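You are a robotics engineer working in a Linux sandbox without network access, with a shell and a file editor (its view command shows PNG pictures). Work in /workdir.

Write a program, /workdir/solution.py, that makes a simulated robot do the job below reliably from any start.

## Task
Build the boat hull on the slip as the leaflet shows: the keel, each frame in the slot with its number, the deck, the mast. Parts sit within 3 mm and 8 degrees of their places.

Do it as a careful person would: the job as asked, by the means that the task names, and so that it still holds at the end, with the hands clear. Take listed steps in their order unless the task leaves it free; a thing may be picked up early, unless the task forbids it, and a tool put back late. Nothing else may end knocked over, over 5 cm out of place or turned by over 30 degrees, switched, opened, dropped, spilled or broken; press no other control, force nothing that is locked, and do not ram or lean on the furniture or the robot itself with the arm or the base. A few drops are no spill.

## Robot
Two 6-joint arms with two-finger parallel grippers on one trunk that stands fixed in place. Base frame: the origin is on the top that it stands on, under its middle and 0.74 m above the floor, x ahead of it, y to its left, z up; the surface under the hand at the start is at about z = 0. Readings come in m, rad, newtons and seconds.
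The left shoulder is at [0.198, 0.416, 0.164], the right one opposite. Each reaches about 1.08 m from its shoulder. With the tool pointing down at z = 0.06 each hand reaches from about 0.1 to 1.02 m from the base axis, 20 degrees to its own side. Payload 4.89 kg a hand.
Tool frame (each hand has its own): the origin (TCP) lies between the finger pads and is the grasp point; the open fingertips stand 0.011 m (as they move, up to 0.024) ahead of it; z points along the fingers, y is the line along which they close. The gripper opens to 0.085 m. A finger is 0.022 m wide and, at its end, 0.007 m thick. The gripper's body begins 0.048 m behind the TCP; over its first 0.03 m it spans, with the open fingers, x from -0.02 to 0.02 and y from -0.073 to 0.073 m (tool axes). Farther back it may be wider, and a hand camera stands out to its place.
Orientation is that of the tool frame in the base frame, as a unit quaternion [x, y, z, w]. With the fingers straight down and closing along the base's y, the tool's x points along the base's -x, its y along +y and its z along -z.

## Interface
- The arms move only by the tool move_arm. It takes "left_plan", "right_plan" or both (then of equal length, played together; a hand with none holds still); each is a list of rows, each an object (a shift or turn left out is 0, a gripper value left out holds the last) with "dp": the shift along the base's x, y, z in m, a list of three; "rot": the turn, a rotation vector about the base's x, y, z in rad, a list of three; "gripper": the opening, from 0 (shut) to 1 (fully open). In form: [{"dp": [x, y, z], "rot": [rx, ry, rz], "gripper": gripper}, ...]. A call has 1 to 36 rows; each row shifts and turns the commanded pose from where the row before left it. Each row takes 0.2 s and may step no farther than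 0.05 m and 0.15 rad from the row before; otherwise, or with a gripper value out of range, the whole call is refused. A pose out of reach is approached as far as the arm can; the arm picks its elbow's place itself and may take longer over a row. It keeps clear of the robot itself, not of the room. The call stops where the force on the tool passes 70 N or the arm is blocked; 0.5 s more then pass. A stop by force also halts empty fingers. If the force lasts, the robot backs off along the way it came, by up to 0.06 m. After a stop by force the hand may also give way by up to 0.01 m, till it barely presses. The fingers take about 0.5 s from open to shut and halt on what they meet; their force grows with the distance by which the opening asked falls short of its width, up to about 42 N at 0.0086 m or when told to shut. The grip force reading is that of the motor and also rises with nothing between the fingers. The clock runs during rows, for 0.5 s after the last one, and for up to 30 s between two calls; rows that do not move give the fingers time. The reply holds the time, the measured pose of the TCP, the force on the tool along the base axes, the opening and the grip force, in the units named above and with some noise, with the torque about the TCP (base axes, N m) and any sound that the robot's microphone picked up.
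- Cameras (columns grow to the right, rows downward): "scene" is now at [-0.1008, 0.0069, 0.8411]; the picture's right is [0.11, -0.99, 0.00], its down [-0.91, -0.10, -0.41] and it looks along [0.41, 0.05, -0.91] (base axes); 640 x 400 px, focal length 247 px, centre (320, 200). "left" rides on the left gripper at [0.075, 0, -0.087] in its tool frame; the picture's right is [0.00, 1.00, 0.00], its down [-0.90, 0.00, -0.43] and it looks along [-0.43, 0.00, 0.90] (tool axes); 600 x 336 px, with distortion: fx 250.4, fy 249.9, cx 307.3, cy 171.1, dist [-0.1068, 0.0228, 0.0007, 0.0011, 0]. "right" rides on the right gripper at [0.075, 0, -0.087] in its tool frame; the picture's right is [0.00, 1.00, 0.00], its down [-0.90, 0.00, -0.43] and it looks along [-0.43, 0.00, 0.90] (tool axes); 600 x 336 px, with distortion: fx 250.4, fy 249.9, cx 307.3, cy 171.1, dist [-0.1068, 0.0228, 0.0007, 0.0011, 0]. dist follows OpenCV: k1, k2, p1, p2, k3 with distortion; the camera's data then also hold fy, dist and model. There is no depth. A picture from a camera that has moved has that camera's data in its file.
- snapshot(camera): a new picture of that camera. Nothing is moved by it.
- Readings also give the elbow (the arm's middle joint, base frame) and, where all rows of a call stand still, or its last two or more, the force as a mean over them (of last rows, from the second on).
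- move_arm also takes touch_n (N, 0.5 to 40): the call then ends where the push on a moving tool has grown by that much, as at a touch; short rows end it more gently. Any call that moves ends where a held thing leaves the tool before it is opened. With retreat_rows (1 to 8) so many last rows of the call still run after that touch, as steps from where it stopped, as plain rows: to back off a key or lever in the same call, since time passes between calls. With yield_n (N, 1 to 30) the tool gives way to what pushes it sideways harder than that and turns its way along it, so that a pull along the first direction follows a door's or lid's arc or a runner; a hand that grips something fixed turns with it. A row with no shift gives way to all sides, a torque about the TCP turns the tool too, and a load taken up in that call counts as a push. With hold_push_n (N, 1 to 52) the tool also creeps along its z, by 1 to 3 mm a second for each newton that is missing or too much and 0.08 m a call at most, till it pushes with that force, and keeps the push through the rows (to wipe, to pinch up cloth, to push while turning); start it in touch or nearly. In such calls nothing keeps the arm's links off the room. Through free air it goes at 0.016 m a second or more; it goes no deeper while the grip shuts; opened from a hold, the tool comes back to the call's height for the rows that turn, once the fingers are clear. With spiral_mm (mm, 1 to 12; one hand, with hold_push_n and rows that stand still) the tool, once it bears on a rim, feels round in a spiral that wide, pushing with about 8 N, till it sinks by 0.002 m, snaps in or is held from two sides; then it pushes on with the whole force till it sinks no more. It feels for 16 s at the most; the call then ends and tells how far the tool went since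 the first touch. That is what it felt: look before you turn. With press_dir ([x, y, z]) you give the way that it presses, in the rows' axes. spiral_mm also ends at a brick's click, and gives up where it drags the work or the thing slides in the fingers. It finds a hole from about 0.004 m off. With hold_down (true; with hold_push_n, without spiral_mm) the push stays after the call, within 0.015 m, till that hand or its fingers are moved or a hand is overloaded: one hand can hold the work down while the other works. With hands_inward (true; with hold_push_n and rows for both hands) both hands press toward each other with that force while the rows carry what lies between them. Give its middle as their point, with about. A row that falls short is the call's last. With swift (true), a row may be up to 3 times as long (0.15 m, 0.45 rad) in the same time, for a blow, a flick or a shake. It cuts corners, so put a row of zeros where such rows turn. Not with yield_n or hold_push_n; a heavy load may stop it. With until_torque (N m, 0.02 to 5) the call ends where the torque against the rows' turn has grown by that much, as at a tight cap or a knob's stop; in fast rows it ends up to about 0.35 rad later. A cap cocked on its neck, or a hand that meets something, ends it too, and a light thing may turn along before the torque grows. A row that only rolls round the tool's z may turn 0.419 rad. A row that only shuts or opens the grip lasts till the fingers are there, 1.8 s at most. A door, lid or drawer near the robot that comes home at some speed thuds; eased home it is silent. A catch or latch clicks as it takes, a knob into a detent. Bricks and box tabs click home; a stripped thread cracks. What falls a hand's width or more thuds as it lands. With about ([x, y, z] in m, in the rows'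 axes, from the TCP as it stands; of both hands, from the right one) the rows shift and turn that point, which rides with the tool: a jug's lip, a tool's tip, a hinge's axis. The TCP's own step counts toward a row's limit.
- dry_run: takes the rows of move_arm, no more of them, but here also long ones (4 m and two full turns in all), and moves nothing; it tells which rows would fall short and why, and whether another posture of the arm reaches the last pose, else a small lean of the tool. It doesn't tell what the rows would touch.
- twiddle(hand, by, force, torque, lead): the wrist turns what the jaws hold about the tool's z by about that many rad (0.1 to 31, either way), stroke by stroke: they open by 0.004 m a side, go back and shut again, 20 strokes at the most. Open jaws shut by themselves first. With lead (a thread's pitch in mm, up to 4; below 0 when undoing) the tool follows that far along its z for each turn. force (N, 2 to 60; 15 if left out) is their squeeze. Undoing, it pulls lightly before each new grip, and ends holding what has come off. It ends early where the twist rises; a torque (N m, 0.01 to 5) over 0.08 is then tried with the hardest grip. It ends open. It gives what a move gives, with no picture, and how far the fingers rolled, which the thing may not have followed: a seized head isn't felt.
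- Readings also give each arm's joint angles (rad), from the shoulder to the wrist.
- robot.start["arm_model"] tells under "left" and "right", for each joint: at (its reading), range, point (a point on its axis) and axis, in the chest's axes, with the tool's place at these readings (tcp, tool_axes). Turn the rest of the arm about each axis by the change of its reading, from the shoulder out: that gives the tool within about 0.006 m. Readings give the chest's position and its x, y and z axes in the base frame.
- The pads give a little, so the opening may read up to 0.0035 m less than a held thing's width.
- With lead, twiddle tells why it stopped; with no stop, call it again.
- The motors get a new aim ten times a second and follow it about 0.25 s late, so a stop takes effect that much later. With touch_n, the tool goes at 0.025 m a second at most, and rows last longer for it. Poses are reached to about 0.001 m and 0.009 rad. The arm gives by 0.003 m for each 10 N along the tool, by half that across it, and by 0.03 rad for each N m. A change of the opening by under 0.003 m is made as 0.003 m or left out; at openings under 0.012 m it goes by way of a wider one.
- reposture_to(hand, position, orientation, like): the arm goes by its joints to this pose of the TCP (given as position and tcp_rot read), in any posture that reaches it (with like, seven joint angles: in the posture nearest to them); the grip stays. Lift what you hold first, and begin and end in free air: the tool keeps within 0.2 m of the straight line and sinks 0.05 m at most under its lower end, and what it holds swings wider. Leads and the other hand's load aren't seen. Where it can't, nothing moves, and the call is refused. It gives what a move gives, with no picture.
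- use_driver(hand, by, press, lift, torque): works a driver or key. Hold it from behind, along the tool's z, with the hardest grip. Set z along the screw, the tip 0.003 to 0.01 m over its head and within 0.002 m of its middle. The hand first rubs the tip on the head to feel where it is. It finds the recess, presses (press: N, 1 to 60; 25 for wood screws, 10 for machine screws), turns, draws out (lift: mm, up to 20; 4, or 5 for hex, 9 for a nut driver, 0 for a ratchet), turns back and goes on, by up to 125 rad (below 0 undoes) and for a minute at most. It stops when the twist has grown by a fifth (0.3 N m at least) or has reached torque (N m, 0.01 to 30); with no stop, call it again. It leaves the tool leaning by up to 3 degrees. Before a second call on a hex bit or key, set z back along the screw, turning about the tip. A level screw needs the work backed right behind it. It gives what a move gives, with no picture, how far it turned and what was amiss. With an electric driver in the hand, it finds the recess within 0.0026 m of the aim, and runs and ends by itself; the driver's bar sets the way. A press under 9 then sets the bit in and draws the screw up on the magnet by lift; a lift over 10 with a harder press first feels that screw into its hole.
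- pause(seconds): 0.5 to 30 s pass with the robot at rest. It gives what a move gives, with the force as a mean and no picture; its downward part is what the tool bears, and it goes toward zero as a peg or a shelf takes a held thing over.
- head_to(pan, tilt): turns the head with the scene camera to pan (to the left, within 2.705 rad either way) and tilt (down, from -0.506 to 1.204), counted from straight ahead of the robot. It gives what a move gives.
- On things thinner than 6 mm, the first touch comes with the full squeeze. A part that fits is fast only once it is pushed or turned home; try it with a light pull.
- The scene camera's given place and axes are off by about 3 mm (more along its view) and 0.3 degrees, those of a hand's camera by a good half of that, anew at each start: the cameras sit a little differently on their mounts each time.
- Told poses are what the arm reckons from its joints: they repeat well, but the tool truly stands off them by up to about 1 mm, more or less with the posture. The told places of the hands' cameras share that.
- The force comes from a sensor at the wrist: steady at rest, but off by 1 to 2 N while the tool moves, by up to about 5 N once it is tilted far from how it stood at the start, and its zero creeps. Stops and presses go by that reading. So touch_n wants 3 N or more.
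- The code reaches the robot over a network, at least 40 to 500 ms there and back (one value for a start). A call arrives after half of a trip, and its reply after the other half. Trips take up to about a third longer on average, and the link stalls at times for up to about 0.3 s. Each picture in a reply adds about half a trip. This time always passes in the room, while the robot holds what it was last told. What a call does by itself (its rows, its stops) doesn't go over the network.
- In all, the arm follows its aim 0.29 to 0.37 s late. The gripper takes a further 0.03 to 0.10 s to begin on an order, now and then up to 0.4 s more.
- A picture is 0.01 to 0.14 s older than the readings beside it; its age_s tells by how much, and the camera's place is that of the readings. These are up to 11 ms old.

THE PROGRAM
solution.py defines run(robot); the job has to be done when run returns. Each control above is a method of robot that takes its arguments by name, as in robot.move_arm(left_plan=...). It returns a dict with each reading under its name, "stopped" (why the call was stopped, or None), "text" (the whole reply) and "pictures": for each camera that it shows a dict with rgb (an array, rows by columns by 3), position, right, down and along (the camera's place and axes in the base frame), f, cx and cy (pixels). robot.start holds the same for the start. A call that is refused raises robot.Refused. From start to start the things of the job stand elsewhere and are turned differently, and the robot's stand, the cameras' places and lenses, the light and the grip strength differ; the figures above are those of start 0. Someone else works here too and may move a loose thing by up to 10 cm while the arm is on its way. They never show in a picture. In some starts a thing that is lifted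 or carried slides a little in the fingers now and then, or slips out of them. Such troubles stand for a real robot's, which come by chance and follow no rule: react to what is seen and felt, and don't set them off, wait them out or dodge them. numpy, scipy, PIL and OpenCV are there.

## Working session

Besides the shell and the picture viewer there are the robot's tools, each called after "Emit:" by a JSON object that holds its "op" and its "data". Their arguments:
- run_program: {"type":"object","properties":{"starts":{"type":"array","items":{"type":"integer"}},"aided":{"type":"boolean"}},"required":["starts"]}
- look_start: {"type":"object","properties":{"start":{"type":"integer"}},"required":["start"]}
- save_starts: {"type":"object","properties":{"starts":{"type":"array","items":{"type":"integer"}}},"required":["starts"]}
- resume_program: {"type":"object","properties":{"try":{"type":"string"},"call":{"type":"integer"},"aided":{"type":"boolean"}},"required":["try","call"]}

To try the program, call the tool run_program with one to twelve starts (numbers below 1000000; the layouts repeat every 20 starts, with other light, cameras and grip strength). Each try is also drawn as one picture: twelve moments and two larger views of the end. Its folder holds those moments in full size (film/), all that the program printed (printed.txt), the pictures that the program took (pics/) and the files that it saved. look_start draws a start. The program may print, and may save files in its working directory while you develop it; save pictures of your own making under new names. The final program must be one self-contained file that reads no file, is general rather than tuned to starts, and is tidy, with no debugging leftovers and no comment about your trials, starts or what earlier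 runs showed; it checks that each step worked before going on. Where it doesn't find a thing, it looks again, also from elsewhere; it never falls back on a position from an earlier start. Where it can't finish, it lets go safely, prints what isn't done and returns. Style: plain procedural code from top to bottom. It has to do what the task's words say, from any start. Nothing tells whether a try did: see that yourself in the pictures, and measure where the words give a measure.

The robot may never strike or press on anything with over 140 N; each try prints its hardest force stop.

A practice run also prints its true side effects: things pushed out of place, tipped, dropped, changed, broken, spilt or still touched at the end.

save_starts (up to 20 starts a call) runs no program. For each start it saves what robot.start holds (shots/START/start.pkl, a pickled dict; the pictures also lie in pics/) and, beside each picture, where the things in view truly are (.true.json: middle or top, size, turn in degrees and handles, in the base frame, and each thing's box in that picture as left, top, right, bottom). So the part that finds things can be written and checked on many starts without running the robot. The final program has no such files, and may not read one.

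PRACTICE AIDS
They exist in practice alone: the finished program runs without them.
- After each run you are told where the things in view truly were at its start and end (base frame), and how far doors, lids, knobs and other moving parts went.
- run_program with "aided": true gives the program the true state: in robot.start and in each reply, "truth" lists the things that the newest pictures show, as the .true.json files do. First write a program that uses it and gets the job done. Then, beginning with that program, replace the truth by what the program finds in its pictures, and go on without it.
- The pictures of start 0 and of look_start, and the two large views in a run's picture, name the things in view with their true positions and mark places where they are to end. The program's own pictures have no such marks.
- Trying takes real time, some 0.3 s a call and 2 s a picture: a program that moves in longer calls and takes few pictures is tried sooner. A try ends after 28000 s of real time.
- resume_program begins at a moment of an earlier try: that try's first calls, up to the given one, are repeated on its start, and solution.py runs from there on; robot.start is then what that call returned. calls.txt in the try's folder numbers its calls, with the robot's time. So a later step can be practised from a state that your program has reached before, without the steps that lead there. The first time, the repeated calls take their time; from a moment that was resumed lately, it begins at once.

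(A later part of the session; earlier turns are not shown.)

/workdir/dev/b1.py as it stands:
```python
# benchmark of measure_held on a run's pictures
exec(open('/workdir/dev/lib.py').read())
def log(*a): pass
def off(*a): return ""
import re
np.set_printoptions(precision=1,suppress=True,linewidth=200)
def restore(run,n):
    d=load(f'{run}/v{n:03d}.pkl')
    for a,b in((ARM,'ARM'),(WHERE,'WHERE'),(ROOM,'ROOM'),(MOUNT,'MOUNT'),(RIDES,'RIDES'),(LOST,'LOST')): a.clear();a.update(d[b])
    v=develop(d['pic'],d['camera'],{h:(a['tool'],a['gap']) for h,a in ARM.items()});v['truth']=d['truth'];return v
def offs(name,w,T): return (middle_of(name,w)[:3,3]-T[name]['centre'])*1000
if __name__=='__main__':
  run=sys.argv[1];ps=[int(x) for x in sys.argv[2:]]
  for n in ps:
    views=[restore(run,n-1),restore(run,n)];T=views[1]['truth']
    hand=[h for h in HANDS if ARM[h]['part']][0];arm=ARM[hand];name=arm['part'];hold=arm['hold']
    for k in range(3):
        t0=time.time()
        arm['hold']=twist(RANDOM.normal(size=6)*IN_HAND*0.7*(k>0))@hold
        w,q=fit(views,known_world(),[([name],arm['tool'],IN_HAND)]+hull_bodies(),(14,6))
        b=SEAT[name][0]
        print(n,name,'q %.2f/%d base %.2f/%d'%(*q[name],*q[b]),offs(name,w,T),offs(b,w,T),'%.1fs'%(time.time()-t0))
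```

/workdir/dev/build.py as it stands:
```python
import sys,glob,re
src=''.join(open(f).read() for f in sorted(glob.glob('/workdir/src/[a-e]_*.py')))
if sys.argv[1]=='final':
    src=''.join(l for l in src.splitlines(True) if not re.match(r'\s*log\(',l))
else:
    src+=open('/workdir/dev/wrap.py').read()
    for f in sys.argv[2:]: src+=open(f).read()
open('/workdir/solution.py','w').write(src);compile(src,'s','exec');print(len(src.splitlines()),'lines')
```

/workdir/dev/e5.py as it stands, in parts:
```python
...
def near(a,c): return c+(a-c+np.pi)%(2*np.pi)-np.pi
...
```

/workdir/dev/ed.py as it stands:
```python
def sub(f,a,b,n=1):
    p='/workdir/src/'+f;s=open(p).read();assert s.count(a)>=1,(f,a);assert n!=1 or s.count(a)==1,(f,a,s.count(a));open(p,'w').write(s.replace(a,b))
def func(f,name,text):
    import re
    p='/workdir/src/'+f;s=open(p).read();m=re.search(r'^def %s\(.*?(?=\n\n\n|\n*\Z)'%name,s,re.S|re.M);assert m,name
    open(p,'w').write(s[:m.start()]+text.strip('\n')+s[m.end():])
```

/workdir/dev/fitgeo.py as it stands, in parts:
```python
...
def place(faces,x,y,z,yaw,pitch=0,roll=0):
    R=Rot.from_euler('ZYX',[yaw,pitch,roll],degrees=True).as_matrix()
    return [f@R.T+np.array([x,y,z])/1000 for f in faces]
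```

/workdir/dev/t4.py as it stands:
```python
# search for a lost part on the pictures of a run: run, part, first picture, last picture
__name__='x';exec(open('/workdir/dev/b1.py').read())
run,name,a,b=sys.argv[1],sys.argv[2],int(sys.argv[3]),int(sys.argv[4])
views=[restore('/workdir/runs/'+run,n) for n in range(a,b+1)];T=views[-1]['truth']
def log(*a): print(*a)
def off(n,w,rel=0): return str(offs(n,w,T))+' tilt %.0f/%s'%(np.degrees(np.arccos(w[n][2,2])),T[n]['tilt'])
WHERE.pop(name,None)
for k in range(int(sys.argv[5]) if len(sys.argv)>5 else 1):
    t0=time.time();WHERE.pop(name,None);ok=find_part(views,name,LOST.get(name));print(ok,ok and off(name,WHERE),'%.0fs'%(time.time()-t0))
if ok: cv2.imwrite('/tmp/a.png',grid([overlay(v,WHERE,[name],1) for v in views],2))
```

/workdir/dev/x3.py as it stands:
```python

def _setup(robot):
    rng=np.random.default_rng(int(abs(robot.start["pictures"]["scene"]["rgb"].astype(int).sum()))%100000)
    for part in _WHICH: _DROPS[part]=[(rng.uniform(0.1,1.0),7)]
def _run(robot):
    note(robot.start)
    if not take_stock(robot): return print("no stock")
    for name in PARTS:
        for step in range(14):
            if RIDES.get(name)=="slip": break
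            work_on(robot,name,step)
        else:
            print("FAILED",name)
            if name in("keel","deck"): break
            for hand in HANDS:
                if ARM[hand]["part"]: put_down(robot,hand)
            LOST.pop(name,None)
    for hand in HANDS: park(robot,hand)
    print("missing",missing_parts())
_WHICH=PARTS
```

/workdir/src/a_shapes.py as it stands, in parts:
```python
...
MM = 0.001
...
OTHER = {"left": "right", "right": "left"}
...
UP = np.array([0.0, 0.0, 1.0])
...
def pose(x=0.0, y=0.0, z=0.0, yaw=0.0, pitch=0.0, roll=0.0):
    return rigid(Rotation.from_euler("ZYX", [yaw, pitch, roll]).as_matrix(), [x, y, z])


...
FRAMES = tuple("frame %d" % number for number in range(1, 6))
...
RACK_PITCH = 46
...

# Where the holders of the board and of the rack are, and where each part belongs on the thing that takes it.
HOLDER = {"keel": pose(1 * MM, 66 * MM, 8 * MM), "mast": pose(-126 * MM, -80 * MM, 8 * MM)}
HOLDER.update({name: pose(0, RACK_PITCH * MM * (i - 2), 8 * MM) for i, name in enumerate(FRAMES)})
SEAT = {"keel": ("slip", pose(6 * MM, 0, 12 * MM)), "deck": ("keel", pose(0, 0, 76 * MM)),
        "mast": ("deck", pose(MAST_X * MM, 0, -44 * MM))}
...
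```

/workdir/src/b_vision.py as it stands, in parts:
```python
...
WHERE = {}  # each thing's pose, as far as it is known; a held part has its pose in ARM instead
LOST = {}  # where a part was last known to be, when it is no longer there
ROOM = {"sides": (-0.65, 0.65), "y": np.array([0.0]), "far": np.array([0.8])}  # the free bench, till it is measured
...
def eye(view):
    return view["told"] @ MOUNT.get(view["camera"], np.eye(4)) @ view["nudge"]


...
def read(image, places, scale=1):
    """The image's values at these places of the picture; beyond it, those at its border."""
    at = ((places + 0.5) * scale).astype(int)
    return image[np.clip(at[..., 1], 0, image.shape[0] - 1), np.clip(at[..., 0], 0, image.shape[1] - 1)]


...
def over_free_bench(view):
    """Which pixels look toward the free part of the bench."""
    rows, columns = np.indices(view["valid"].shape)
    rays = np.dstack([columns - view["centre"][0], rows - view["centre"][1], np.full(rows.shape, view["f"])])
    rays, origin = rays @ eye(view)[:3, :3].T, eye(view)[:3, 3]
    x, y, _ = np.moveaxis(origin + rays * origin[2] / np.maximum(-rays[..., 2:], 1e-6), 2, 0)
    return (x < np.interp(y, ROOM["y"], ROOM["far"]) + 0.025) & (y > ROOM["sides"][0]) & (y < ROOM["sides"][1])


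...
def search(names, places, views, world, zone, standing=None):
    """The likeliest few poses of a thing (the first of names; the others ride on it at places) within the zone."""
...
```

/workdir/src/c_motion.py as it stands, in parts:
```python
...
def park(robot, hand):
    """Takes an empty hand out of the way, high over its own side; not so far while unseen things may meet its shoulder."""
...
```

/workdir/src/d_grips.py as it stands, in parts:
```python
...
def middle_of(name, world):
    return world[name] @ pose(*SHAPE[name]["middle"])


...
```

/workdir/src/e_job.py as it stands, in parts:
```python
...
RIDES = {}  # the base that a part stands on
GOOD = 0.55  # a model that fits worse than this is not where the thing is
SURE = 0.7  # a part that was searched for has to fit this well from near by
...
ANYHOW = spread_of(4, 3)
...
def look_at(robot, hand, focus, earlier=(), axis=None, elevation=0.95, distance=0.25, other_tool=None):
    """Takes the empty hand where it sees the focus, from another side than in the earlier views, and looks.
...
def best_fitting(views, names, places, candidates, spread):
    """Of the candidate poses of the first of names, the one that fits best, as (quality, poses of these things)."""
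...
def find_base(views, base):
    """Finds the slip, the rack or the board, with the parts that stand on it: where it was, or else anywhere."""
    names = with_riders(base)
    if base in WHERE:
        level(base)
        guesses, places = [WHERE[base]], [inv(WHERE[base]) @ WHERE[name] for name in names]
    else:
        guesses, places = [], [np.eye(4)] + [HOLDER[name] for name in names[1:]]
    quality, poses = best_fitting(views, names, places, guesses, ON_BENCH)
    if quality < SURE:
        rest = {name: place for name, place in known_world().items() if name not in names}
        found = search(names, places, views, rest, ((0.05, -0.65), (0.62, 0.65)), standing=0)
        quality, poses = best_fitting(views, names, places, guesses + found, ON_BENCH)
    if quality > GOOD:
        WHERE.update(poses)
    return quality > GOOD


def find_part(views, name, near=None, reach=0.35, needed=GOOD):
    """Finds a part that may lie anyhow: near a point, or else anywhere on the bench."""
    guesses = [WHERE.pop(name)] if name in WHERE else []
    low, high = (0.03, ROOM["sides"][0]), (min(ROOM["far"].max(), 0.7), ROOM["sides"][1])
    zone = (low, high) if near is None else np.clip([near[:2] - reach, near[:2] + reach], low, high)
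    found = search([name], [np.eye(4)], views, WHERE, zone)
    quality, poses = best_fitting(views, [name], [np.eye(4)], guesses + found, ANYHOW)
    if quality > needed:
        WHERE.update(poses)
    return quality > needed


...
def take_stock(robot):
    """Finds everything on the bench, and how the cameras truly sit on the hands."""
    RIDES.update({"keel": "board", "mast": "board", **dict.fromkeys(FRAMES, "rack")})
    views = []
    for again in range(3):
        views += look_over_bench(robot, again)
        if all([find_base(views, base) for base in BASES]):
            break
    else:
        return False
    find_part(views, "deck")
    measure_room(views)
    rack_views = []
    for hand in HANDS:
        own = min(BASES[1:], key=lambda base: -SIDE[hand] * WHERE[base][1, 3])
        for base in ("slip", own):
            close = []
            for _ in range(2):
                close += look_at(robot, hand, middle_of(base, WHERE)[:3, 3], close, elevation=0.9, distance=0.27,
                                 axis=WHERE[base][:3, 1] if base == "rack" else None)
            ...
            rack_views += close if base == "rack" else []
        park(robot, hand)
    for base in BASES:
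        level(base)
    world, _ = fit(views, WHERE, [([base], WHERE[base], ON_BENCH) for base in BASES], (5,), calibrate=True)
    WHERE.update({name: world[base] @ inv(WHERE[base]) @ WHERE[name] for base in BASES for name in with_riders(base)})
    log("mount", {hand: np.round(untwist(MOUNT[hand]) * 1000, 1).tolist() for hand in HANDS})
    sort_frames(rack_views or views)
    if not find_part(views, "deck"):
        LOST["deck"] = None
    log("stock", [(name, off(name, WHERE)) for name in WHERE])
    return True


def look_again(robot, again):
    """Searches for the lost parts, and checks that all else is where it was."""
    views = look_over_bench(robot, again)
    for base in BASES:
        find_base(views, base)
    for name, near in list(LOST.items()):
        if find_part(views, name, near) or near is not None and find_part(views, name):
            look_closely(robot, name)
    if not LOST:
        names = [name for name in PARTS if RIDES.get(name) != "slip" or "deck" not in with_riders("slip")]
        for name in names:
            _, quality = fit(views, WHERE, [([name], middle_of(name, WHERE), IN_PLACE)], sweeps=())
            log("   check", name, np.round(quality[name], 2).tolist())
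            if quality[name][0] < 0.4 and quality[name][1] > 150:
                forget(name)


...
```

View /tmp/a.png

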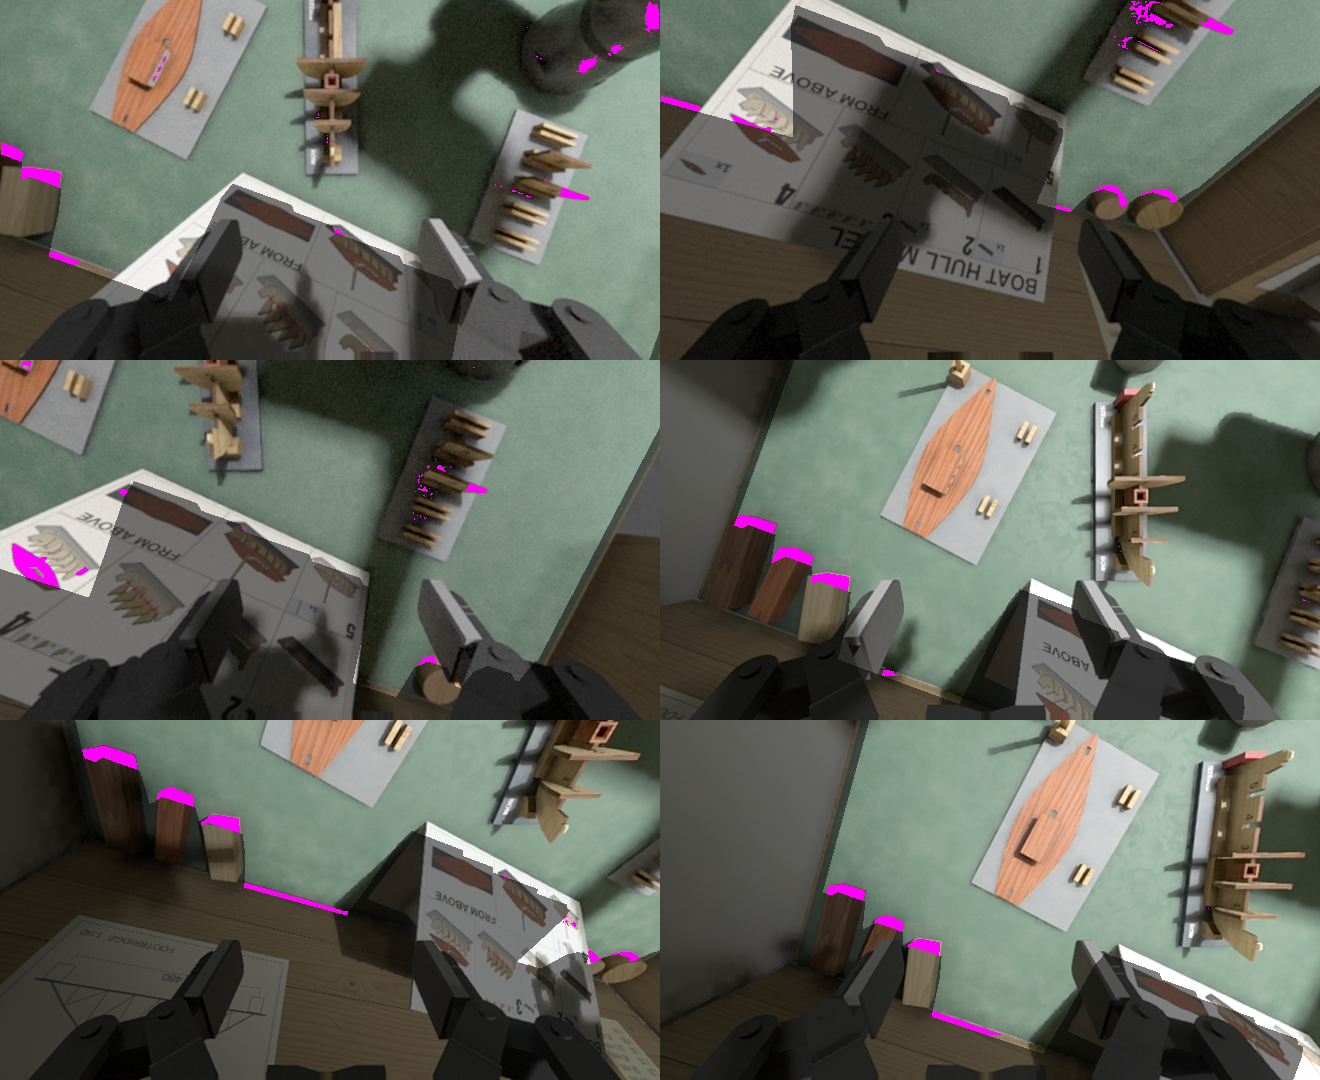

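```bash
cd /workdir && cat > /tmp/e.py <<'EOF'
exec(open('/workdir/dev/ed.py').read())
sub('b_vision.py','ROOM["far"]) + 0.025)','ROOM["far"]) + 0.005)')
sub('a_shapes.py','''# Where the holders of the board and of the rack are, and where each part belongs on the thing that takes it.
HOLDER = {"keel": pose(1 * MM, 66 * MM, 8 * MM), "mast": pose(-126 * MM, -80 * MM, 8 * MM)}
HOLDER.update({name: pose(0, RACK_PITCH * MM * (i - 2), 8 * MM) for i, name in enumerate(FRAMES)})''',
'''# Where the holders of the board and of the rack are, and where each part belongs on the thing that takes it.
HOLDER = {"keel": ("board", pose(1 * MM, 66 * MM, 8 * MM)), "mast": ("board", pose(-126 * MM, -80 * MM, 8 * MM))}
HOLDER.update({name: ("rack", pose(0, RACK_PITCH * MM * (i - 2), 8 * MM)) for i, name in enumerate(FRAMES)})''')
sub('e_job.py','[HOLDER[name] for name in names[1:]]','[HOLDER[name][1] for name in names[1:]]')
sub('e_job.py','''RIDES.update({"keel": "board", "mast": "board", **dict.fromkeys(FRAMES, "rack")})''','''RIDES.update({name: base for name, (base, _) in HOLDER.items()})''')
func('e_job.py','find_part','''
def empty_places(name, near):
    """The empty holders and seats near a point into which the part may have dropped."""
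    kin = FRAMES if name in FRAMES else (name,)
    places = [WHERE[base] @ place for table in (HOLDER, SEAT) for each, (base, place) in table.items()
              if each in kin and base in WHERE]
    return [place for place in places if np.linalg.norm((place[:3, 3] - near)[:2]) < 0.07
            and all(np.linalg.norm((place - WHERE[each])[:3, 3]) > 0.015 for each in kin if each in WHERE)]


def find_part(views, name, near, reaches, needed=GOOD):
    """Finds a part that may lie anyhow, searching within each of the reaches round a point."""
    candidates = ([WHERE.pop(name)] if name in WHERE else []) + empty_places(name, near)
    low, high = (0.03, ROOM["sides"][0]), (min(ROOM["far"].max(), 0.7), ROOM["sides"][1])
    for reach in reaches:
        candidates += search([name], [np.eye(4)], views, WHERE, np.clip([near[:2] - reach, near[:2] + reach], low, high))
    quality, poses = best_fitting(views, [name], [np.eye(4)], candidates, ANYHOW)
    for _ in range(2 if poses else 0):
        quality, poses = max((quality, poses), best_fitting(views, [name], [np.eye(4)], [poses[name]], ANYHOW),
                             key=lambda result: result[0])
    if quality > needed:
        WHERE.update(poses)
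    return quality > needed
''')
sub('e_job.py','''    find_part(views, "deck")
''','''    find_part(views, "deck", WHERE["board"][:3, 3], (1,))
''')
sub('e_job.py','''    if not find_part(views, "deck"):
        LOST["deck"] = None''','''    if not find_part(views, "deck", WHERE["board"][:3, 3], () if "deck" in WHERE else (1,)):
        LOST["deck"] = WHERE["board"][:3, 3]''')
sub('e_job.py','''        if find_part(views, name, near) or near is not None and find_part(views, name):
            look_closely(robot, name)
''','''        found = find_part(views, name, near, (0.12, 1))
        if not (found and look_closely(robot, name, middle_of(name, WHERE)[:3, 3])) and again % 2:
            look_closely(robot, name, near * (1, 1, 0) + 0.03 * UP)
''')
func('e_job.py','look_closely','''
def look_closely(robot, name, focus):
    """Settles how a part lies that is about at the focus, from near by and from several sides. Returns whether it did."""
    hand, views = "left" if focus[1] > 0 else "right", []
    park(robot, OTHER[hand])
    for _ in range(3):
        views += look_at(robot, hand, focus, views, elevation=0.85, distance=0.2 if name in FRAMES else 0.26)
    if views and find_part(views, name, focus, (0.08 if name in FRAMES else 0.18,), SURE):
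        del LOST[name]
        RIDES.pop(name, None)
    return name not in LOST
''')
EOF
python3 /tmp/e.py; sed -i 's/find_part(views,name,LOST.get(name))/find_part(views,name,LOST[name],(0.12,1))/' dev/t4.py; python3 dev/t4.py 015_start0 "frame 4" 50 55 | cut -c1-120;  python3 dev/t4.py 015_start0 "frame 4" 95 97 | cut -c1-120
```

```text
   candidate frame 4 [0.3 0.4 0. ] [0.94, 65.2] [-0.6  1.1 -0.3] tilt 1/0 True
   candidate frame 4 [0.3 0.4 0. ] [0.57, 7.47] [44.8 -2.  -0.8] tilt 2/0 True
   candidate frame 4 [0.3 0.5 0. ] [0.73, 19.07] [-2.  27.1  4.7] tilt 50/0 True
   candidate frame 4 [0.3 0.5 0. ] [0.6, 7.34] [ 0.8 28.2  0.5] tilt 41/0 True
   candidate frame 4 [0.3 0.5 0. ] [0.69, 18.03] [-0.5 19.6  6.5] tilt 27/0 True
   candidate frame 4 [0.3 0.4 0. ] [0.74, 25.65] [0.9 9.5 9.4] tilt 148/0 True
   candidate frame 4 [0.3 0.5 0. ] [0.54, 5.09] [ 2.  29.9  4.3] tilt 44/0 True
   candidate frame 4 [0.3 0.5 0. ] [0.52, 4.34] [-0.7 33.9  5.6] tilt 34/0 True
   candidate frame 4 [ 0.4 -0.2  0. ] [0.58, 9.84] [  94.6 -684.5  -26.7] tilt 94/0 True
   candidate frame 4 [ 0.4 -0.2  0. ] [0.72, 6.98] [  72.9 -685.8  -28.9] tilt 88/0 True
   candidate frame 4 [ 0.4 -0.2  0. ] [0.54, 7.21] [  97.6 -682.6  -19.3] tilt 114/0 True
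   candidate frame 4 [ 0.4 -0.2  0. ] [0.54, 1.45] [  70.5 -683.8  -28.6] tilt 84/0 True
   candidate frame 4 [ 0.4 -0.3 -0. ] [0.0, 0.0] [  84.8 -690.1  -39.8] tilt 93/0 False
   candidate frame 4 [ 0.4 -0.2  0. ] [0.56, 11.0] [  99.1 -681.5  -14.6] tilt 123/0 True
   candidate frame 4 [0.3 0.4 0. ] [0.94, 65.43] [-0.8  1.7 -0.9] tilt 1/0 True
   candidate frame 4 [0.3 0.4 0. ] [0.94, 65.37] [-0.9  2.  -1.3] tilt 1/0 True
True [-0.8  1.7 -0.9] tilt 1/0 10s
   candidate frame 4 [0.6 0.7 0. ] [0.53, 3.18] [272.4 220.1  -3.6] tilt 133/0 True
   candidate frame 4 [0.6 0.7 0. ] [0.47, 1.14] [288.3 235.7 -23.3] tilt 104/0 False
   candidate frame 4 [0.6 0.7 0. ] [0.45, 0.69] [280.4 232.7 -11.5] tilt 136/0 True
   candidate frame 4 [0.5 0.5 0.1] [0.21, 0.0] [190.9  14.5  69.3] tilt 107/0 False
   candidate frame 4 [0.6 0.7 0. ] [0.57, 4.6] [279.9 228.4  -9. ] tilt 134/0 True
   candidate frame 4 [0.6 0.7 0. ] [0.41, 0.45] [281.7 228.5 -14. ] tilt 115/0 False
   candidate frame 4 [0.3 0.4 0.1] [0.45, 3.89] [ 2.7 -7.9 22.2] tilt 62/0 True
   candidate frame 4 [0.3 0.4 0.1] [0.48, 7.01] [ 0.3 -5.  26.7] tilt 51/0 True
   candidate frame 4 [0.3 0.4 0.1] [0.46, 4.33] [-2.8  8.1 16.6] tilt 138/0 True
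   candidate frame 4 [0.3 0.4 0.1] [0.45, 4.41] [-1.1 -3.  15.6] tilt 159/0 True
   candidate frame 4 [0.3 0.4 0.1] [0.49, 8.25] [ 0.9 -8.4 16.1] tilt 67/0 True
   candidate frame 4 [0.3 0.4 0.1] [0.44, 2.51] [-2.2 -4.4 24.9] tilt 135/0 True
   candidate frame 4 [0.3 0.4 0.1] [0.5, 7.89] [ 0.9 -9.1 16.1] tilt 68/0 True
   candidate frame 4 [0.3 0.4 0.1] [0.49, 6.16] [  3.4 -10.6  16.3] tilt 65/0 True
False False 6s
```

```bash
cd /workdir && python3 dev/build.py dev dev/x3.py
```

```text
1829 lines
```

Emit:
{"op": "run_program", "data": {"starts": [11,12,13], "aided": true}}

```text
start 11: the program ran to its end; ended at 1188 s after 703 calls; force stops 0; side effects: none; picture: runs/016_start11/film.png
truly, at the start (base frame, m): building slip middle [0.308, 0.018, 0.025], turned -70.0 degrees; boat keel middle [0.335, -0.221, 0.051], turned 5.0 degrees; bow frame middle [0.396, 0.285, 0.038], turned -114.0 degrees; fore frame middle [0.27, 0.341, 0.038], turned -114.0 degrees; midship frame middle [0.438, 0.266, 0.038], turned -114.0 degrees; aft frame middle [0.354, 0.304, 0.038], turned -114.0 degrees; stern frame middle [0.312, 0.322, 0.038], turned -114.0 degrees; boat deck middle [0.44, -0.318, 0.021], turned -170.0 degrees; boat mast middle [0.221, -0.377, 0.099], turned -85.0 degrees; leaflet middle [0.634, 0.037, 0.133], turned -92.0 degrees; frame rack board middle [0.354, 0.304, 0.016], turned -114.0 degrees; pear bowl blank middle [0.68, 0.465, 0.021], turned -171.0 degrees; oak bowl blank middle [0.665, 0.585, 0.017], turned -126.0 degrees; keel and deck board middle [0.34, -0.287, 0.017], turned -85.0 degrees
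truly, at the end (base frame, m): building slip middle [0.308, 0.018, 0.025], turned -70.0 degrees; boat keel middle [0.31, 0.012, 0.055], turned -70.0 degrees; bow frame middle [0.338, -0.062, 0.058], turned 20.0 degrees; fore frame middle [0.322, -0.021, 0.058], turned 20.0 degrees; midship frame middle [0.307, 0.021, 0.058], turned -160.0 degrees; boat deck middle [0.311, 0.012, 0.101], turned -70.0 degrees; boat mast middle [0.315, -0.001, 0.135], turned -74.0 degrees; frame rack board middle [0.351, 0.305, 0.016], turned -114.0 degrees; keel and deck board middle [0.34, -0.287, 0.017], turned -85.0 degrees; lime spindle blank middle [0.663, -0.45, 0.023], turned -169.0 degrees; pear bowl blank middle [0.68, 0.465, 0.021], turned -171.0 degrees; cherry spindle blank middle [0.655, -0.535, 0.018], turned 174.0 degrees
The keel slipped out of the right hand.
The frame 1 slipped out of the left hand.
The frame 2 slipped out of the left hand.
The frame 3 slipped out of the left hand.
The frame 4 slipped out of the left hand.
The frame 5 slipped out of the left hand.
The deck slipped out of the right hand.
The mast slipped out of the right hand.
missing []

start 12: the program ran to its end; ended at 1518 s after 830 calls; force stops 0; side effects: none; picture: runs/016_start12/film.png
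truly, at the start (base frame, m): building slip middle [0.341, 0.064, 0.025], turned -121.0 degrees; boat keel middle [0.348, -0.164, 0.051], turned 2.0 degrees; bow frame middle [0.4, 0.374, 0.038], turned -77.0 degrees; fore frame middle [0.266, 0.343, 0.038], turned -77.0 degrees; midship frame middle [0.445, 0.385, 0.038], turned -77.0 degrees; aft frame middle [0.355, 0.364, 0.038], turned -77.0 degrees; stern frame middle [0.31, 0.353, 0.038], turned -77.0 degrees; boat deck middle [0.349, -0.257, 0.021], turned -178.0 degrees; boat mast middle [0.226, -0.314, 0.099], turned -88.0 degrees; leaflet middle [0.632, 0.081, 0.133], turned -88.0 degrees; oak bowl blank middle [0.665, 0.635, 0.017], turned -126.0 degrees; leaflet middle [0.569, 0.985, 0.303], turned -90.0 degrees; pear bowl blank middle [0.68, 0.515, 0.021], turned -171.0 degrees; keel and deck board middle [0.349, -0.23, 0.017], turned -88.0 degrees; frame rack board middle [0.355, 0.364, 0.016], turned -77.0 degrees
truly, at the end (base frame, m): building slip middle [0.341, 0.064, 0.025], turned -121.0 degrees; boat keel middle [0.338, 0.059, 0.055], turned -121.0 degrees; bow frame middle [0.298, -0.009, 0.058], turned 149.0 degrees; fore frame middle [0.32, 0.029, 0.058], turned -30.0 degrees; midship frame middle [0.343, 0.067, 0.058], turned -30.0 degrees; aft frame middle [0.365, 0.105, 0.058], turned 150.0 degrees; stern frame middle [0.387, 0.143, 0.058], turned 150.0 degrees; boat deck middle [0.493, -0.072, 0.013], turned -69.0 degrees; boat mast middle [0.226, -0.314, 0.099], turned -88.0 degrees; frame rack board middle [0.355, 0.364, 0.016], turned -77.0 degrees; keel and deck board middle [0.349, -0.23, 0.017], turned -88.0 degrees; lime spindle blank middle [0.663, -0.4, 0.023], turned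 -169.0 degrees; cherry spindle blank middle [0.655, -0.485, 0.018], turned 174.0 degrees; leaflet middle [0.632, 0.081, 0.133], turned -88.0 degrees; walnut spindle blank middle [0.64, -0.56, 0.021], turned -178.0 degrees; pear bowl blank middle [0.68, 0.515, 0.021], turned -171.0 degrees
The keel slipped out of the left hand.
The frame 1 slipped out of the left hand.
The frame 2 slipped out of the left hand.
The frame 3 slipped out of the left hand.
The frame 4 slipped out of the left hand.
The frame 5 slipped out of the left hand.
The deck slipped out of the right hand.
FAILED deck
missing ['deck', 'mast']

start 13: the program ran to its end; ended at 1571 s after 832 calls; force stops 0; side effects: none; picture: runs/016_start13/film.png
truly, at the start (base frame, m): building slip middle [0.295, -0.006, 0.025], turned 168.0 degrees; boat keel middle [0.368, -0.227, 0.051], turned -1.0 degrees; bow frame middle [0.394, 0.274, 0.038], turned -115.0 degrees; fore frame middle [0.269, 0.332, 0.038], turned -115.0 degrees; midship frame middle [0.436, 0.255, 0.038], turned -115.0 degrees; aft frame middle [0.352, 0.294, 0.038], turned -115.0 degrees; stern frame middle [0.311, 0.313, 0.038], turned -115.0 degrees; boat deck middle [0.413, -0.336, 0.021], turned 4.0 degrees; boat mast middle [0.239, -0.372, 0.099], turned -91.0 degrees; pear bowl blank middle [0.68, 0.465, 0.021], turned -171.0 degrees; leaflet middle [0.63, 0.01, 0.133], turned -90.0 degrees; oak bowl blank middle [0.665, 0.585, 0.017], turned -126.0 degrees; keel and deck board middle [0.366, -0.293, 0.017], turned -91.0 degrees; frame rack board middle [0.352, 0.294, 0.016], turned -115.0 degrees; lime spindle blank middle [0.663, -0.45, 0.023], turned -169.0 degrees
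truly, at the end (base frame, m): building slip middle [0.295, -0.006, 0.025], turned 168.0 degrees; boat keel middle [0.29, -0.005, 0.055], turned 168.0 degrees; bow frame middle [0.212, 0.011, 0.058], turned 78.0 degrees; fore frame middle [0.256, 0.002, 0.058], turned 78.0 degrees; midship frame middle [0.299, -0.007, 0.058], turned 78.0 degrees; aft frame middle [0.342, -0.016, 0.058], turned 78.0 degrees; stern frame middle [0.385, -0.025, 0.058], turned -102.0 degrees; boat deck middle [0.289, -0.005, 0.101], turned 168.0 degrees; boat mast middle [0.156, 0.224, 0.005], turned 126.0 degrees; frame rack board middle [0.352, 0.294, 0.016], turned -115.0 degrees; keel and deck board middle [0.366, -0.293, 0.017], turned -91.0 degrees; lime spindle blank middle [0.663, -0.45, 0.023], turned -169.0 degrees; pear bowl blank middle [0.68, 0.465, 0.021], turned -171.0 degrees; cherry spindle blank middle [0.655, -0.535, 0.018], turned 174.0 degrees
The keel slipped out of the right hand.
The frame 1 slipped out of the left hand.
The frame 2 slipped out of the left hand.
The frame 3 slipped out of the left hand.
The frame 4 slipped out of the left hand.
The frame 5 slipped out of the left hand.
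The deck slipped out of the right hand.
The mast slipped out of the right hand.
FAILED mast
missing ['mast']
```

```bash
cd /workdir && N=70 python3 dev/sum.py 016 | grep -v "left the tool\|HEARD"
```

```text
## 016_start11 1187.5 #695 p186 END cpu 293 | dry 0 noway 0 lineups 25 | The keel slipped out of the right hand. / The frame 1 slipped out of the left hand. / The frame 2 slipped out of the left hand. / The frame 3 slipped out of the left hand. / The frame 4 slipped out of the left hand. / The frame 5 slipped out of the left hand. / The deck slipped out of the right hand
    110.4 #59 p15 INJECT drop keel 0.3467229697941324
    115.3 #61 p15 == keel attempt 2 hand None lost ['keel']
    163.9 #92 p24 == keel attempt 3 hand None lost []
    186.6 #100 p25 == keel attempt 4 hand right lost []
    186.6 #100 p25 hand over keel cost 0.4 [ 0.371 -0.044 0.156]
    206.7 #114 p27 == keel attempt 5 hand left lost []
    250.5 #147 p39 INJECT drop frame 1 0.5014808593916269
    256.3 #149 p39 == frame 1 attempt 2 hand None lost ['frame 1']
    303.6 #180 p48 == frame 1 attempt 3 hand None lost []
    324.8 #188 p49 == frame 1 attempt 4 hand left lost []
    324.8 #188 p49 hand over frame 1 cost 1.22 [0.34 0.203 0.147]
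    350.3 #202 p51 == frame 1 attempt 5 hand right lost []
    386.7 #229 p59 INJECT drop frame 2 0.5565751229762972
    392.8 #231 p59 == frame 2 attempt 2 hand None lost ['frame 2']
    441.5 #263 p68 == frame 2 attempt 3 hand None lost []
    467.1 #271 p69 == frame 2 attempt 4 hand left lost []
    467.1 #271 p69 hand over frame 2 cost 0.0 [0.34 0.047 0.153]
    489.4 #285 p71 == frame 2 attempt 5 hand right lost []
    527.4 #312 p79 INJECT drop frame 3 0.1797713092984229
    532.2 #314 p79 == frame 3 attempt 2 hand None lost ['frame 3']
    587.4 #346 p88 == frame 3 attempt 3 hand None lost []
    612.3 #354 p89 == frame 3 attempt 4 hand left lost []
    655.1 #387 p101 INJECT drop frame 4 0.7930941323266705
    661.1 #389 p101 == frame 4 attempt 2 hand None lost ['frame 4']
    713.9 #420 p110 == frame 4 attempt 3 hand None lost []
    734.3 #428 p111 == frame 4 attempt 4 hand left lost []
    734.3 #428 p111 hand over frame 4 cost 1.66 [0.34 0.224 0.19 ]
    759.1 #442 p113 == frame 4 attempt 5 hand right lost []
    792.7 #466 p124 TEXT ['the right wrist leant on something, up to 8 N']
    805.8 #475 p125 INJECT drop frame 5 0.9001406916662507
    811.6 #477 p125 == frame 5 attempt 2 hand None lost ['frame 5']
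    861.7 #508 p134 == frame 5 attempt 3 hand None lost []
    883.0 #516 p135 == frame 5 attempt 4 hand left lost []
    883.0 #516 p135 hand over frame 5 cost 1.66 [0.34 0.217 0.2 ]
    906.8 #530 p137 == frame 5 attempt 5 hand right lost []
    951.2 #563 p149 INJECT drop deck 0.24006094258713276
    956.2 #565 p149 == deck attempt 2 hand None lost ['deck']
   1005.6 #596 p158 == deck attempt 3 hand None lost []
   1026.5 #604 p159 == deck attempt 4 hand right lost []
   1071.1 #631 p167 INJECT drop mast 0.5544471986091113
   1077.3 #633 p167 == mast attempt 2 hand None lost ['mast']
   1127.9 #664 p176 == mast attempt 3 hand None lost []
   1154.0 #672 p177 == mast attempt 4 hand right lost []
## 016_start12 1517.8 #823 p200 END cpu 376 | dry 12 noway 2 lineups 13 | The keel slipped out of the left hand. / The frame 1 slipped out of the left hand. / The frame 2 slipped out of the left hand. / The frame 3 slipped out of the left hand. / The frame 4 slipped out of the left hand. / The frame 5 slipped out of the left hand. / The deck slipped out of the right hand.
    115.4 #59 p15 INJECT drop keel 0.199177561308283
    120.8 #61 p15 == keel attempt 2 hand None lost ['keel']
    172.4 #92 p24 == keel attempt 3 hand None lost []
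    195.7 #100 p25 == keel attempt 4 hand right lost []
    195.7 #100 p25 hand over keel cost 0.6 [ 0.283 -0.035 0.165]
    216.1 #114 p27 == keel attempt 5 hand left lost []
    263.9 #141 p35 INJECT drop frame 1 0.8242564726122357
    272.0 #143 p35 == frame 1 attempt 2 hand None lost ['frame 1']
    321.6 #174 p44 == frame 1 attempt 3 hand None lost []
    342.8 #182 p45 == frame 1 attempt 4 hand right lost []
    342.8 #182 p45 hand over frame 1 cost 0.0 [ 0.34 -0.197 0.153]
    368.8 #196 p47 == frame 1 attempt 5 hand left lost []
    411.6 #223 p55 INJECT drop frame 2 0.9349849980667583
    420.4 #225 p55 == frame 2 attempt 2 hand None lost ['frame 2']
    468.5 #268 p64 == frame 2 attempt 3 hand None lost []
    496.2 #278 p65 == frame 2 attempt 4 hand right lost []
    496.2 #278 p65 hand over frame 2 cost 0.0 [ 0.34 -0.197 0.153]
    524.9 #292 p67 == frame 2 attempt 5 hand left lost []
    571.2 #322 p77 INJECT drop frame 3 0.7469044878830544
    578.8 #324 p77 == frame 3 attempt 2 hand None lost ['frame 3']
    625.6 #355 p86 == frame 3 attempt 3 hand None lost []
    625.6 #355 p86 drag frame 3 right [0.444 0.065 0.03 ] [ 0. 0. -1.] [ 0.015 -0.037 0. ]
    649.0 #362 p86 MOVED frame 3 [0.443, 0.064, 0.003] -116.0 -> [0.456, 0.036, 0.003] -116.0 90
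    650.9 #363 p86 == frame 3 attempt 4 hand None lost ['frame 3']
    697.6 #394 p95 == frame 3 attempt 5 hand None lost []
    723.1 #404 p96 == frame 3 attempt 6 hand right lost []
    723.1 #404 p96 hand over frame 3 cost 0.7 [0.298 0.105 0.155]
    750.1 #418 p98 == frame 3 attempt 7 hand left lost []
    790.0 #445 p106 INJECT drop frame 4 0.6770579318320231
    797.9 #447 p106 == frame 4 attempt 2 hand None lost ['frame 4']
    847.5 #478 p115 == frame 4 attempt 3 hand None lost []
    869.8 #486 p116 == frame 4 attempt 4 hand left lost []
    911.3 #513 p124 INJECT drop frame 5 0.12036631465276058
    916.6 #515 p124 == frame 5 attempt 2 hand None lost ['frame 5']
    974.0 #546 p133 == frame 5 attempt 3 hand None lost []
    999.1 #554 p134 == frame 5 attempt 4 hand left lost []
   1040.4 #581 p142 INJECT drop deck 0.8627448950659137
   1047.1 #583 p142 == deck attempt 2 hand None lost ['deck']
   1099.9 #614 p151 == deck attempt 3 hand None lost []
   1125.5 #624 p152 missed, short 0.0008
   1127.4 #625 p152 == deck attempt 4 hand None lost ['deck']
   1183.4 #656 p161 == deck attempt 5 hand None lost []
   1209.2 #666 p162 missed, short 0.0008
   1211.0 #667 p162 == deck attempt 6 hand None lost ['deck']
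   1264.0 #698 p171 == deck attempt 7 hand None lost []
   1264.0 #698 p171 drag deck right [ 0.492 -0.073 0.051] [ 0. -0. -1.] [0. 0.04 0. ]
   1284.4 #703 p171 MOVED deck [0.492, -0.073, 0.012] -69.0 -> [0.493, -0.034, 0.012] -69.0 180
   1286.3 #704 p171 == deck attempt 8 hand None lost ['deck']
   1338.1 #735 p180 == deck attempt 9 hand None lost []
   1359.2 #743 p181 missed, short 0.0009
   1361.1 #744 p181 == deck attempt 10 hand None lost ['deck']
   1415.2 #775 p190 == deck attempt 11 hand None lost []
   1436.2 #783 p191 missed, short 0.0008
   1438.1 #784 p191 == deck attempt 12 hand None lost ['deck']
   1491.5 #815 p200 == deck attempt 13 hand None lost []
   1491.5 #815 p200 drag deck right [ 0.493 -0.033 0.051] [ 0. -0. -1.] [-0. -0.04 0. ]
   1512.5 #820 p200 MOVED deck [0.493, -0.034, 0.012] -69.0 -> [0.493, -0.072, 0.012] -69.0 179
## 016_start13 1571.2 #824 p215 END cpu 361 | dry 1 noway 0 lineups 22 | The keel slipped out of the right hand. / The frame 1 slipped out of the left hand. / The frame 2 slipped out of the left hand. / The frame 3 slipped out of the left hand. / The frame 4 slipped out of the left hand. / The frame 5 slipped out of the left hand. / The deck slipped out of the right hand
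    112.5 #59 p15 INJECT drop keel 0.6207369664199834
    120.7 #61 p15 == keel attempt 2 hand None lost ['keel']
    179.4 #93 p24 == keel attempt 3 hand None lost []
    201.5 #101 p25 == keel attempt 4 hand right lost []
    201.5 #101 p25 hand over keel cost 0.4 [ 0.371 -0.194 0.156]
    228.0 #115 p27 == keel attempt 5 hand left lost []
    272.0 #142 p35 INJECT drop frame 1 0.3121848581409079
    278.5 #144 p35 == frame 1 attempt 2 hand None lost ['frame 1']
    326.4 #175 p44 == frame 1 attempt 3 hand None lost []
    349.9 #183 p45 == frame 1 attempt 4 hand left lost []
    349.9 #183 p45 hand over frame 1 cost 0.0 [0.34 0.203 0.161]
    377.0 #197 p47 == frame 1 attempt 5 hand right lost []
    429.3 #227 p57 INJECT drop frame 2 0.5486588131291241
    436.5 #229 p57 == frame 2 attempt 2 hand None lost ['frame 2']
    491.2 #261 p66 == frame 2 attempt 3 hand None lost []
    514.1 #269 p67 == frame 2 attempt 4 hand left lost []
    561.2 #296 p75 INJECT drop frame 3 0.6802090071773178
    569.1 #298 p75 == frame 3 attempt 2 hand None lost ['frame 3']
    622.3 #330 p84 == frame 3 attempt 3 hand None lost []
    643.5 #338 p85 == frame 3 attempt 4 hand left lost []
    690.5 #365 p93 INJECT drop frame 4 0.7860862778754407
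    699.4 #367 p93 == frame 4 attempt 2 hand None lost ['frame 4']
    755.4 #398 p102 == frame 4 attempt 3 hand None lost []
    777.9 #406 p103 == frame 4 attempt 4 hand left lost []
    822.0 #433 p111 INJECT drop frame 5 0.6490883773475561
    829.5 #435 p111 == frame 5 attempt 2 hand None lost ['frame 5']
    883.4 #466 p120 == frame 5 attempt 3 hand None lost []
    910.3 #474 p121 == frame 5 attempt 4 hand left lost []
    910.3 #474 p121 hand over frame 5 cost 1.02 [0.336 0.049 0.151]
    933.8 #488 p123 == frame 5 attempt 5 hand right lost []
    983.8 #519 p133 INJECT drop deck 0.29612919994549836
    990.7 #521 p133 == deck attempt 2 hand None lost ['deck']
   1041.6 #552 p142 == deck attempt 3 hand None lost []
   1063.7 #560 p143 == deck attempt 4 hand right lost []
   1118.8 #593 p155 INJECT drop mast 0.4610590449374041
   1124.7 #595 p155 MOVED mast [0.433, -0.325, 0.013] 121.0 -> [0.446, -0.345, 0.013] -59.0 90
   1124.7 #595 p155 == mast attempt 2 hand None lost ['mast']
   1177.5 #626 p164 == mast attempt 3 hand None lost []
   1177.5 #626 p164 drag mast right [ 0.449 -0.346 0.038] [ 0. 0. -1.] [ 0.054 -0.129 0. ]
   1197.9 #631 p164 MOVED mast [0.446, -0.345, 0.013] -59.0 -> [0.448, -0.351, 0.013] 121.0 90
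   1199.8 #632 p164 == mast attempt 4 hand None lost ['mast']
   1256.7 #663 p173 == mast attempt 5 hand None lost []
   1256.7 #663 p173 drag mast right [ 0.45 -0.351 0.037] [ 0. 0. -1.] [ 0.054 -0.129 0. ]
   1278.0 #668 p173 MOVED mast [0.449, -0.351, 0.013] 121.0 -> [0.452, -0.359, 0.013] 121.0 90
   1279.8 #669 p173 == mast attempt 6 hand None lost ['mast']
   1334.0 #700 p182 == mast attempt 7 hand None lost []
   1334.0 #700 p182 drag mast right [ 0.454 -0.359 0.039] [ 0. 0. -1.] [ 0.038 -0.092 0. ]
   1350.2 #705 p182 MOVED mast [0.452, -0.359, 0.013] 121.0 -> [0.455, -0.368, 0.013] -59.0 90
   1352.2 #706 p182 == mast attempt 8 hand None lost ['mast']
   1405.0 #737 p191 == mast attempt 9 hand None lost []
   1405.0 #737 p191 drag mast right [ 0.459 -0.369 0.038] [ 0. 0. -1.] [ 0.038 -0.092 0. ]
   1423.8 #742 p191 MOVED mast [0.455, -0.368, 0.013] -59.0 -> [0.458, -0.375, 0.013] -59.0 90
   1425.7 #743 p191 == mast attempt 10 hand None lost ['mast']
   1478.3 #774 p200 == mast attempt 11 hand None lost []
   1496.8 #781 p201 MOVED mast [0.458, -0.375, 0.013] -59.0 -> [0.457, -0.374, 0.013] -61.0 90
   1498.5 #782 p201 == mast attempt 12 hand right lost []
   1531.5 #801 p210 STOP stopped in row 3 (right hand): it sank and bears again, or is held from two sides; the commanded pose is now t [[-2.1,
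   1524.8 #800 p210 lowered to 48.5 firm Falsespiral to 2.4
   1535.2 #804 p212 MOVED mast [0.277, 0.001, 0.135] -102.0 -> [0.274, -0.005, 0.135] -102.0 177
   1537.0 #807 p214 seat error mast [ 3.1 3.5 -0.6] [-2.4 2.3 -0. ] proud -0.3
   1537.0 #807 p214 == mast attempt 13 hand None lost []
   1565.5 #821 p215 MOVED mast [0.273, 0.074, 0.091] -102.0 -> [0.271, 0.072, 0.091] -102.0 175
   1567.4 #822 p215 MOVED mast [0.271, 0.072, 0.091] -102.0 -> [0.198, 0.177, 0.005] 130.0 90
   1567.4 #823 p215 MOVED mast [0.198, 0.177, 0.005] 130.0 -> [0.173, 0.207, 0.005] 130.0 90
   1571.2 #824 p215 MOVED mast [0.173, 0.207, 0.005] 130.0 -> [0.156, 0.224, 0.005] 126.0 90
```

```bash
cd /workdir && f(){ awk -v a=$2 -v b=$3 '$1>=a && $1<=b' runs/$1/log.txt | grep -v "  try \| dry \|check \|candidate \(slip\|rack\|board\)" | cut -c1-150 | sed 's/  */ /g'; }; f 016_start12 1099 1128 | grep -v candidate; f 016_start12 1183 1212 | grep -v candidate;  echo; f 016_start13 1170 1178 | tail -14;  f 016_start13 1478 1540 | grep -v candidate; echo; f 016_start11 780 795; grep "room" runs/016_start13/log.txt | head -1
```

```text
1099.9 #614 p151 == deck attempt 3 hand None lost []
1099.9 #614 p151 seat error deck [ 35.5 198.4 -86.9] [-162.7 -76.9 0.5] proud 120.8
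1099.9 #614 p151 takes 10 options 6
1099.9 #614 p151 take deck left cost 1.9 [0.457 0.022 0.032] [-0.16 0.45 -0.88]
1117.5 #620 p152 before grip [1.15, 158.0] [1.15, 101.25] off(0.2 -1.0 0.7 tilt 180/180)
1124.3 #623 p152 shut on 0.0768 for 0.07
1125.5 #624 p152 missed, short 0.0008
1127.4 #625 p152 == deck attempt 4 hand None lost ['deck']
1183.4 #656 p161 == deck attempt 5 hand None lost []
1183.4 #656 p161 seat error deck [ 35.2 198.4 -86.8] [162.2 77.6 0. ] proud 177.4
1183.4 #656 p161 takes 10 options 6
1183.4 #656 p161 take deck left cost 2.22 [0.457 0.02 0.03 ] [-0.28 0.73 -0.62]
1201.0 #662 p162 before grip [1.14, 152.0] [1.14, 95.97] off(0.4 -0.7 0.7 tilt 180/180)
1207.9 #665 p162 shut on 0.0792 for 0.07
1209.2 #666 p162 missed, short 0.0008
1211.0 #667 p162 == deck attempt 6 hand None lost ['deck']

1177.5 #626 p164 candidate mast [ 0.447 -0.345 0.011] [1.11, 186.26] off(1.1 -0.2 -1.6 tilt 90/90) True
1177.5 #626 p164 candidate mast [ 0.447 -0.345 0.012] [1.1, 182.92] off(1.2 0.1 -1.4 tilt 90/90) True
1177.5 #626 p164 candidate mast [ 0.446 -0.345 0.012] [1.07, 165.15] off(-0.1 0.0 -0.8 tilt 89/90) True
1177.5 #626 p164 candidate mast [ 0.42 -0.361 0.012] [0.92, 111.78] off(-26.1 -16.0 -1.2 tilt 89/90) True
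1177.5 #626 p164 candidate mast [ 0.465 -0.334 0.011] [0.99, 132.34] off(19.1 10.9 -1.8 tilt 90/90) True
1177.5 #626 p164 candidate mast [ 0.446 -0.345 0.012] [1.06, 163.2] off(0.4 -0.2 -1.5 tilt 90/90) True
1177.5 #626 p164 candidate mast [ 0.433 -0.353 0.012] [1.0, 142.58] off(-13.1 -8.1 -1.0 tilt 91/90) True
1177.5 #626 p164 candidate mast [ 0.447 -0.345 0.012] [1.11, 184.01] off(1.1 -0.0 -1.5 tilt 90/90) True
1177.5 #626 p164 candidate mast [ 0.447 -0.345 0.012] [1.1, 184.52] off(1.1 0.1 -1.3 tilt 90/90) True
1177.5 #626 p164 == mast attempt 3 hand None lost []
1177.5 #626 p164 seat error mast [-236.9 300.7 -125.8] [ 68.3 -59.4 -0. ] proud -118.0
1177.5 #626 p164 takes 0 options 0
1177.5 #626 p164 drag mast right [ 0.449 -0.346 0.038] [ 0. 0. -1.] [ 0.054 -0.129 0. ]
1478.3 #774 p200 == mast attempt 11 hand None lost []
1478.3 #774 p200 seat error mast [-252.1 327.3 -123.1] [-60.4 62.4 -0. ] proud -115.8
1478.3 #774 p200 takes 12 options 4
1478.3 #774 p200 take mast right cost 1.52 [ 0.425 -0.399 0.036] [ 0.4 0.48 -0.78]
1490.2 #778 p201 before grip [0.8, 90.0] [0.8, 18.21] off(-1.1 0.0 1.6 tilt 88/90)
1496.8 #781 p201 MOVED mast [0.458, -0.375, 0.013] -59.0 -> [0.457, -0.374, 0.013] -61.0 90
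1496.8 #781 p201 shut on 0.01 for 0.009000000000000001
1498.5 #782 p201 == mast attempt 12 hand right lost []
1509.8 #790 p204 held mast ('off(2.0 0.2 1.9 tilt 2/178) rel(1.2 -2.2 1.6)', 'slid', [2.5, 0.1, 0.7])
1509.8 #790 p204 line up [ 4.5 1. 21.3] [ 1.76 -0.53 0. ]
1514.1 #793 p206 held mast ('off(1.6 -0.0 2.9 tilt 2/179) rel(0.9 -2.3 2.7)', 'slid', [1.6, 0.1, 0.4])
1514.1 #793 p206 line up [-0.9 2.2 0.3] [1.46 0.63 0. ]
1517.6 #796 p208 held mast ('off(1.4 -0.4 2.6 tilt 1/179) rel(1.1 -2.6 2.4)', 'slid', [0.5, 0.1, 0.2])
1517.6 #796 p208 line up [ 2.1 -0.7 -0. ] [-0.22 -0.5 0. ]
1521.0 #799 p210 held mast ('off(0.4 -0.1 3.0 tilt 1/179) rel(0.2 -2.2 2.7)', 'slid', [0.4, 0.0, 0.2])
1521.0 #799 p210 line up [-0.3 0.3 0.3] [-0.08 -0.4 0. ]
1524.8 #800 p210 STOP stopped in row 2 (right hand): the force on the tool changed by as much as was asked; the commanded pose now l [[-2.0, 2.3, 1.5]
1524.8 #800 p210 lowered to 48.5 firm False
1531.5 #801 p210 STOP stopped in row 3 (right hand): it sank and bears again, or is held from two sides; the commanded pose is now t [[-2.1, 1.7, 1.3]
1531.5 #801 p210 spiral to 2.4
1531.5 #803 p212 held mast ('off(-0.8 1.2 2.6 tilt 1/178) rel(-0.6 -0.3 2.3)', 'slid', [0.2, 0.1, 0.1])
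1535.2 #804 p212 MOVED mast [0.277, 0.001, 0.135] -102.0 -> [0.274, -0.005, 0.135] -102.0 177
1537.0 #807 p214 let go {'frame 2': [0.49, 20.0], 'frame 5': [0.37, 8.0], 'frame 3': [0.5, 20.0], 'frame 4': [0.32, 13.0], 'keel': [0.79, 83.0], 'm
1537.0 #807 p214 seat error mast [ 3.1 3.5 -0.6] [-2.4 2.3 -0. ] proud -0.3
1537.0 #807 p214 == mast attempt 13 hand None lost []
1537.0 #807 p214 seat error mast [ 3.1 3.5 -0.6] [-2.4 2.3 -0. ] proud -0.3
1537.0 #807 p214 takes 345 options 60
1537.0 #807 p214 take mast left cost 0.0 [ 0.27 -0.005 0.203] [ 0.05 0.03 -1. ]

 783.2 #460 p122 STOP stopped in row 4 (right hand): the force on the tool changed by as much as was asked; the commanded pose now l [[3.7, 0.6, 5.5]]
 783.2 #460 p122 lowered to 0.4 firm False
 786.2 #464 p124 let go {'keel': [0.94, 458.0], 'frame 3': [0.91, 183.0], 'slip': [0.82, 507.0], 'frame 2': [0.9, 162.0], 'frame 1': [0.91, 133.0],
 786.2 #464 p124 seat error frame 4 [-0. -0.6 0.1] [-0.5 0. 0.2] proud 0.2
 786.2 #464 p124 == frame 5 attempt 0 hand None lost []
 786.2 #464 p124 seat error frame 5 [105.2 195.8 -19.3] [-0.1 -0.4 45.7] proud -19.1
 786.2 #464 p124 takes 52 options 45
 786.2 #464 p124 take frame 5 left cost 0.0 [0.309 0.324 0.074] [-0. 0. -1.]
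 792.7 #466 p124 TEXT ['the right wrist leant on something, up to 8 N']
  24.1 #22 p6 room [-0.66  0.65] [0.57, 0.56, 0.59, 0.61, 0.62, 0.72, 0.72, 0.69, 0.53, 0.53, 0.53, 0.53, 0.53, 0.53, 0.53, 0.72, 0.72, 0.72, 0.72, 0.64, 0.62, 0.61]
```

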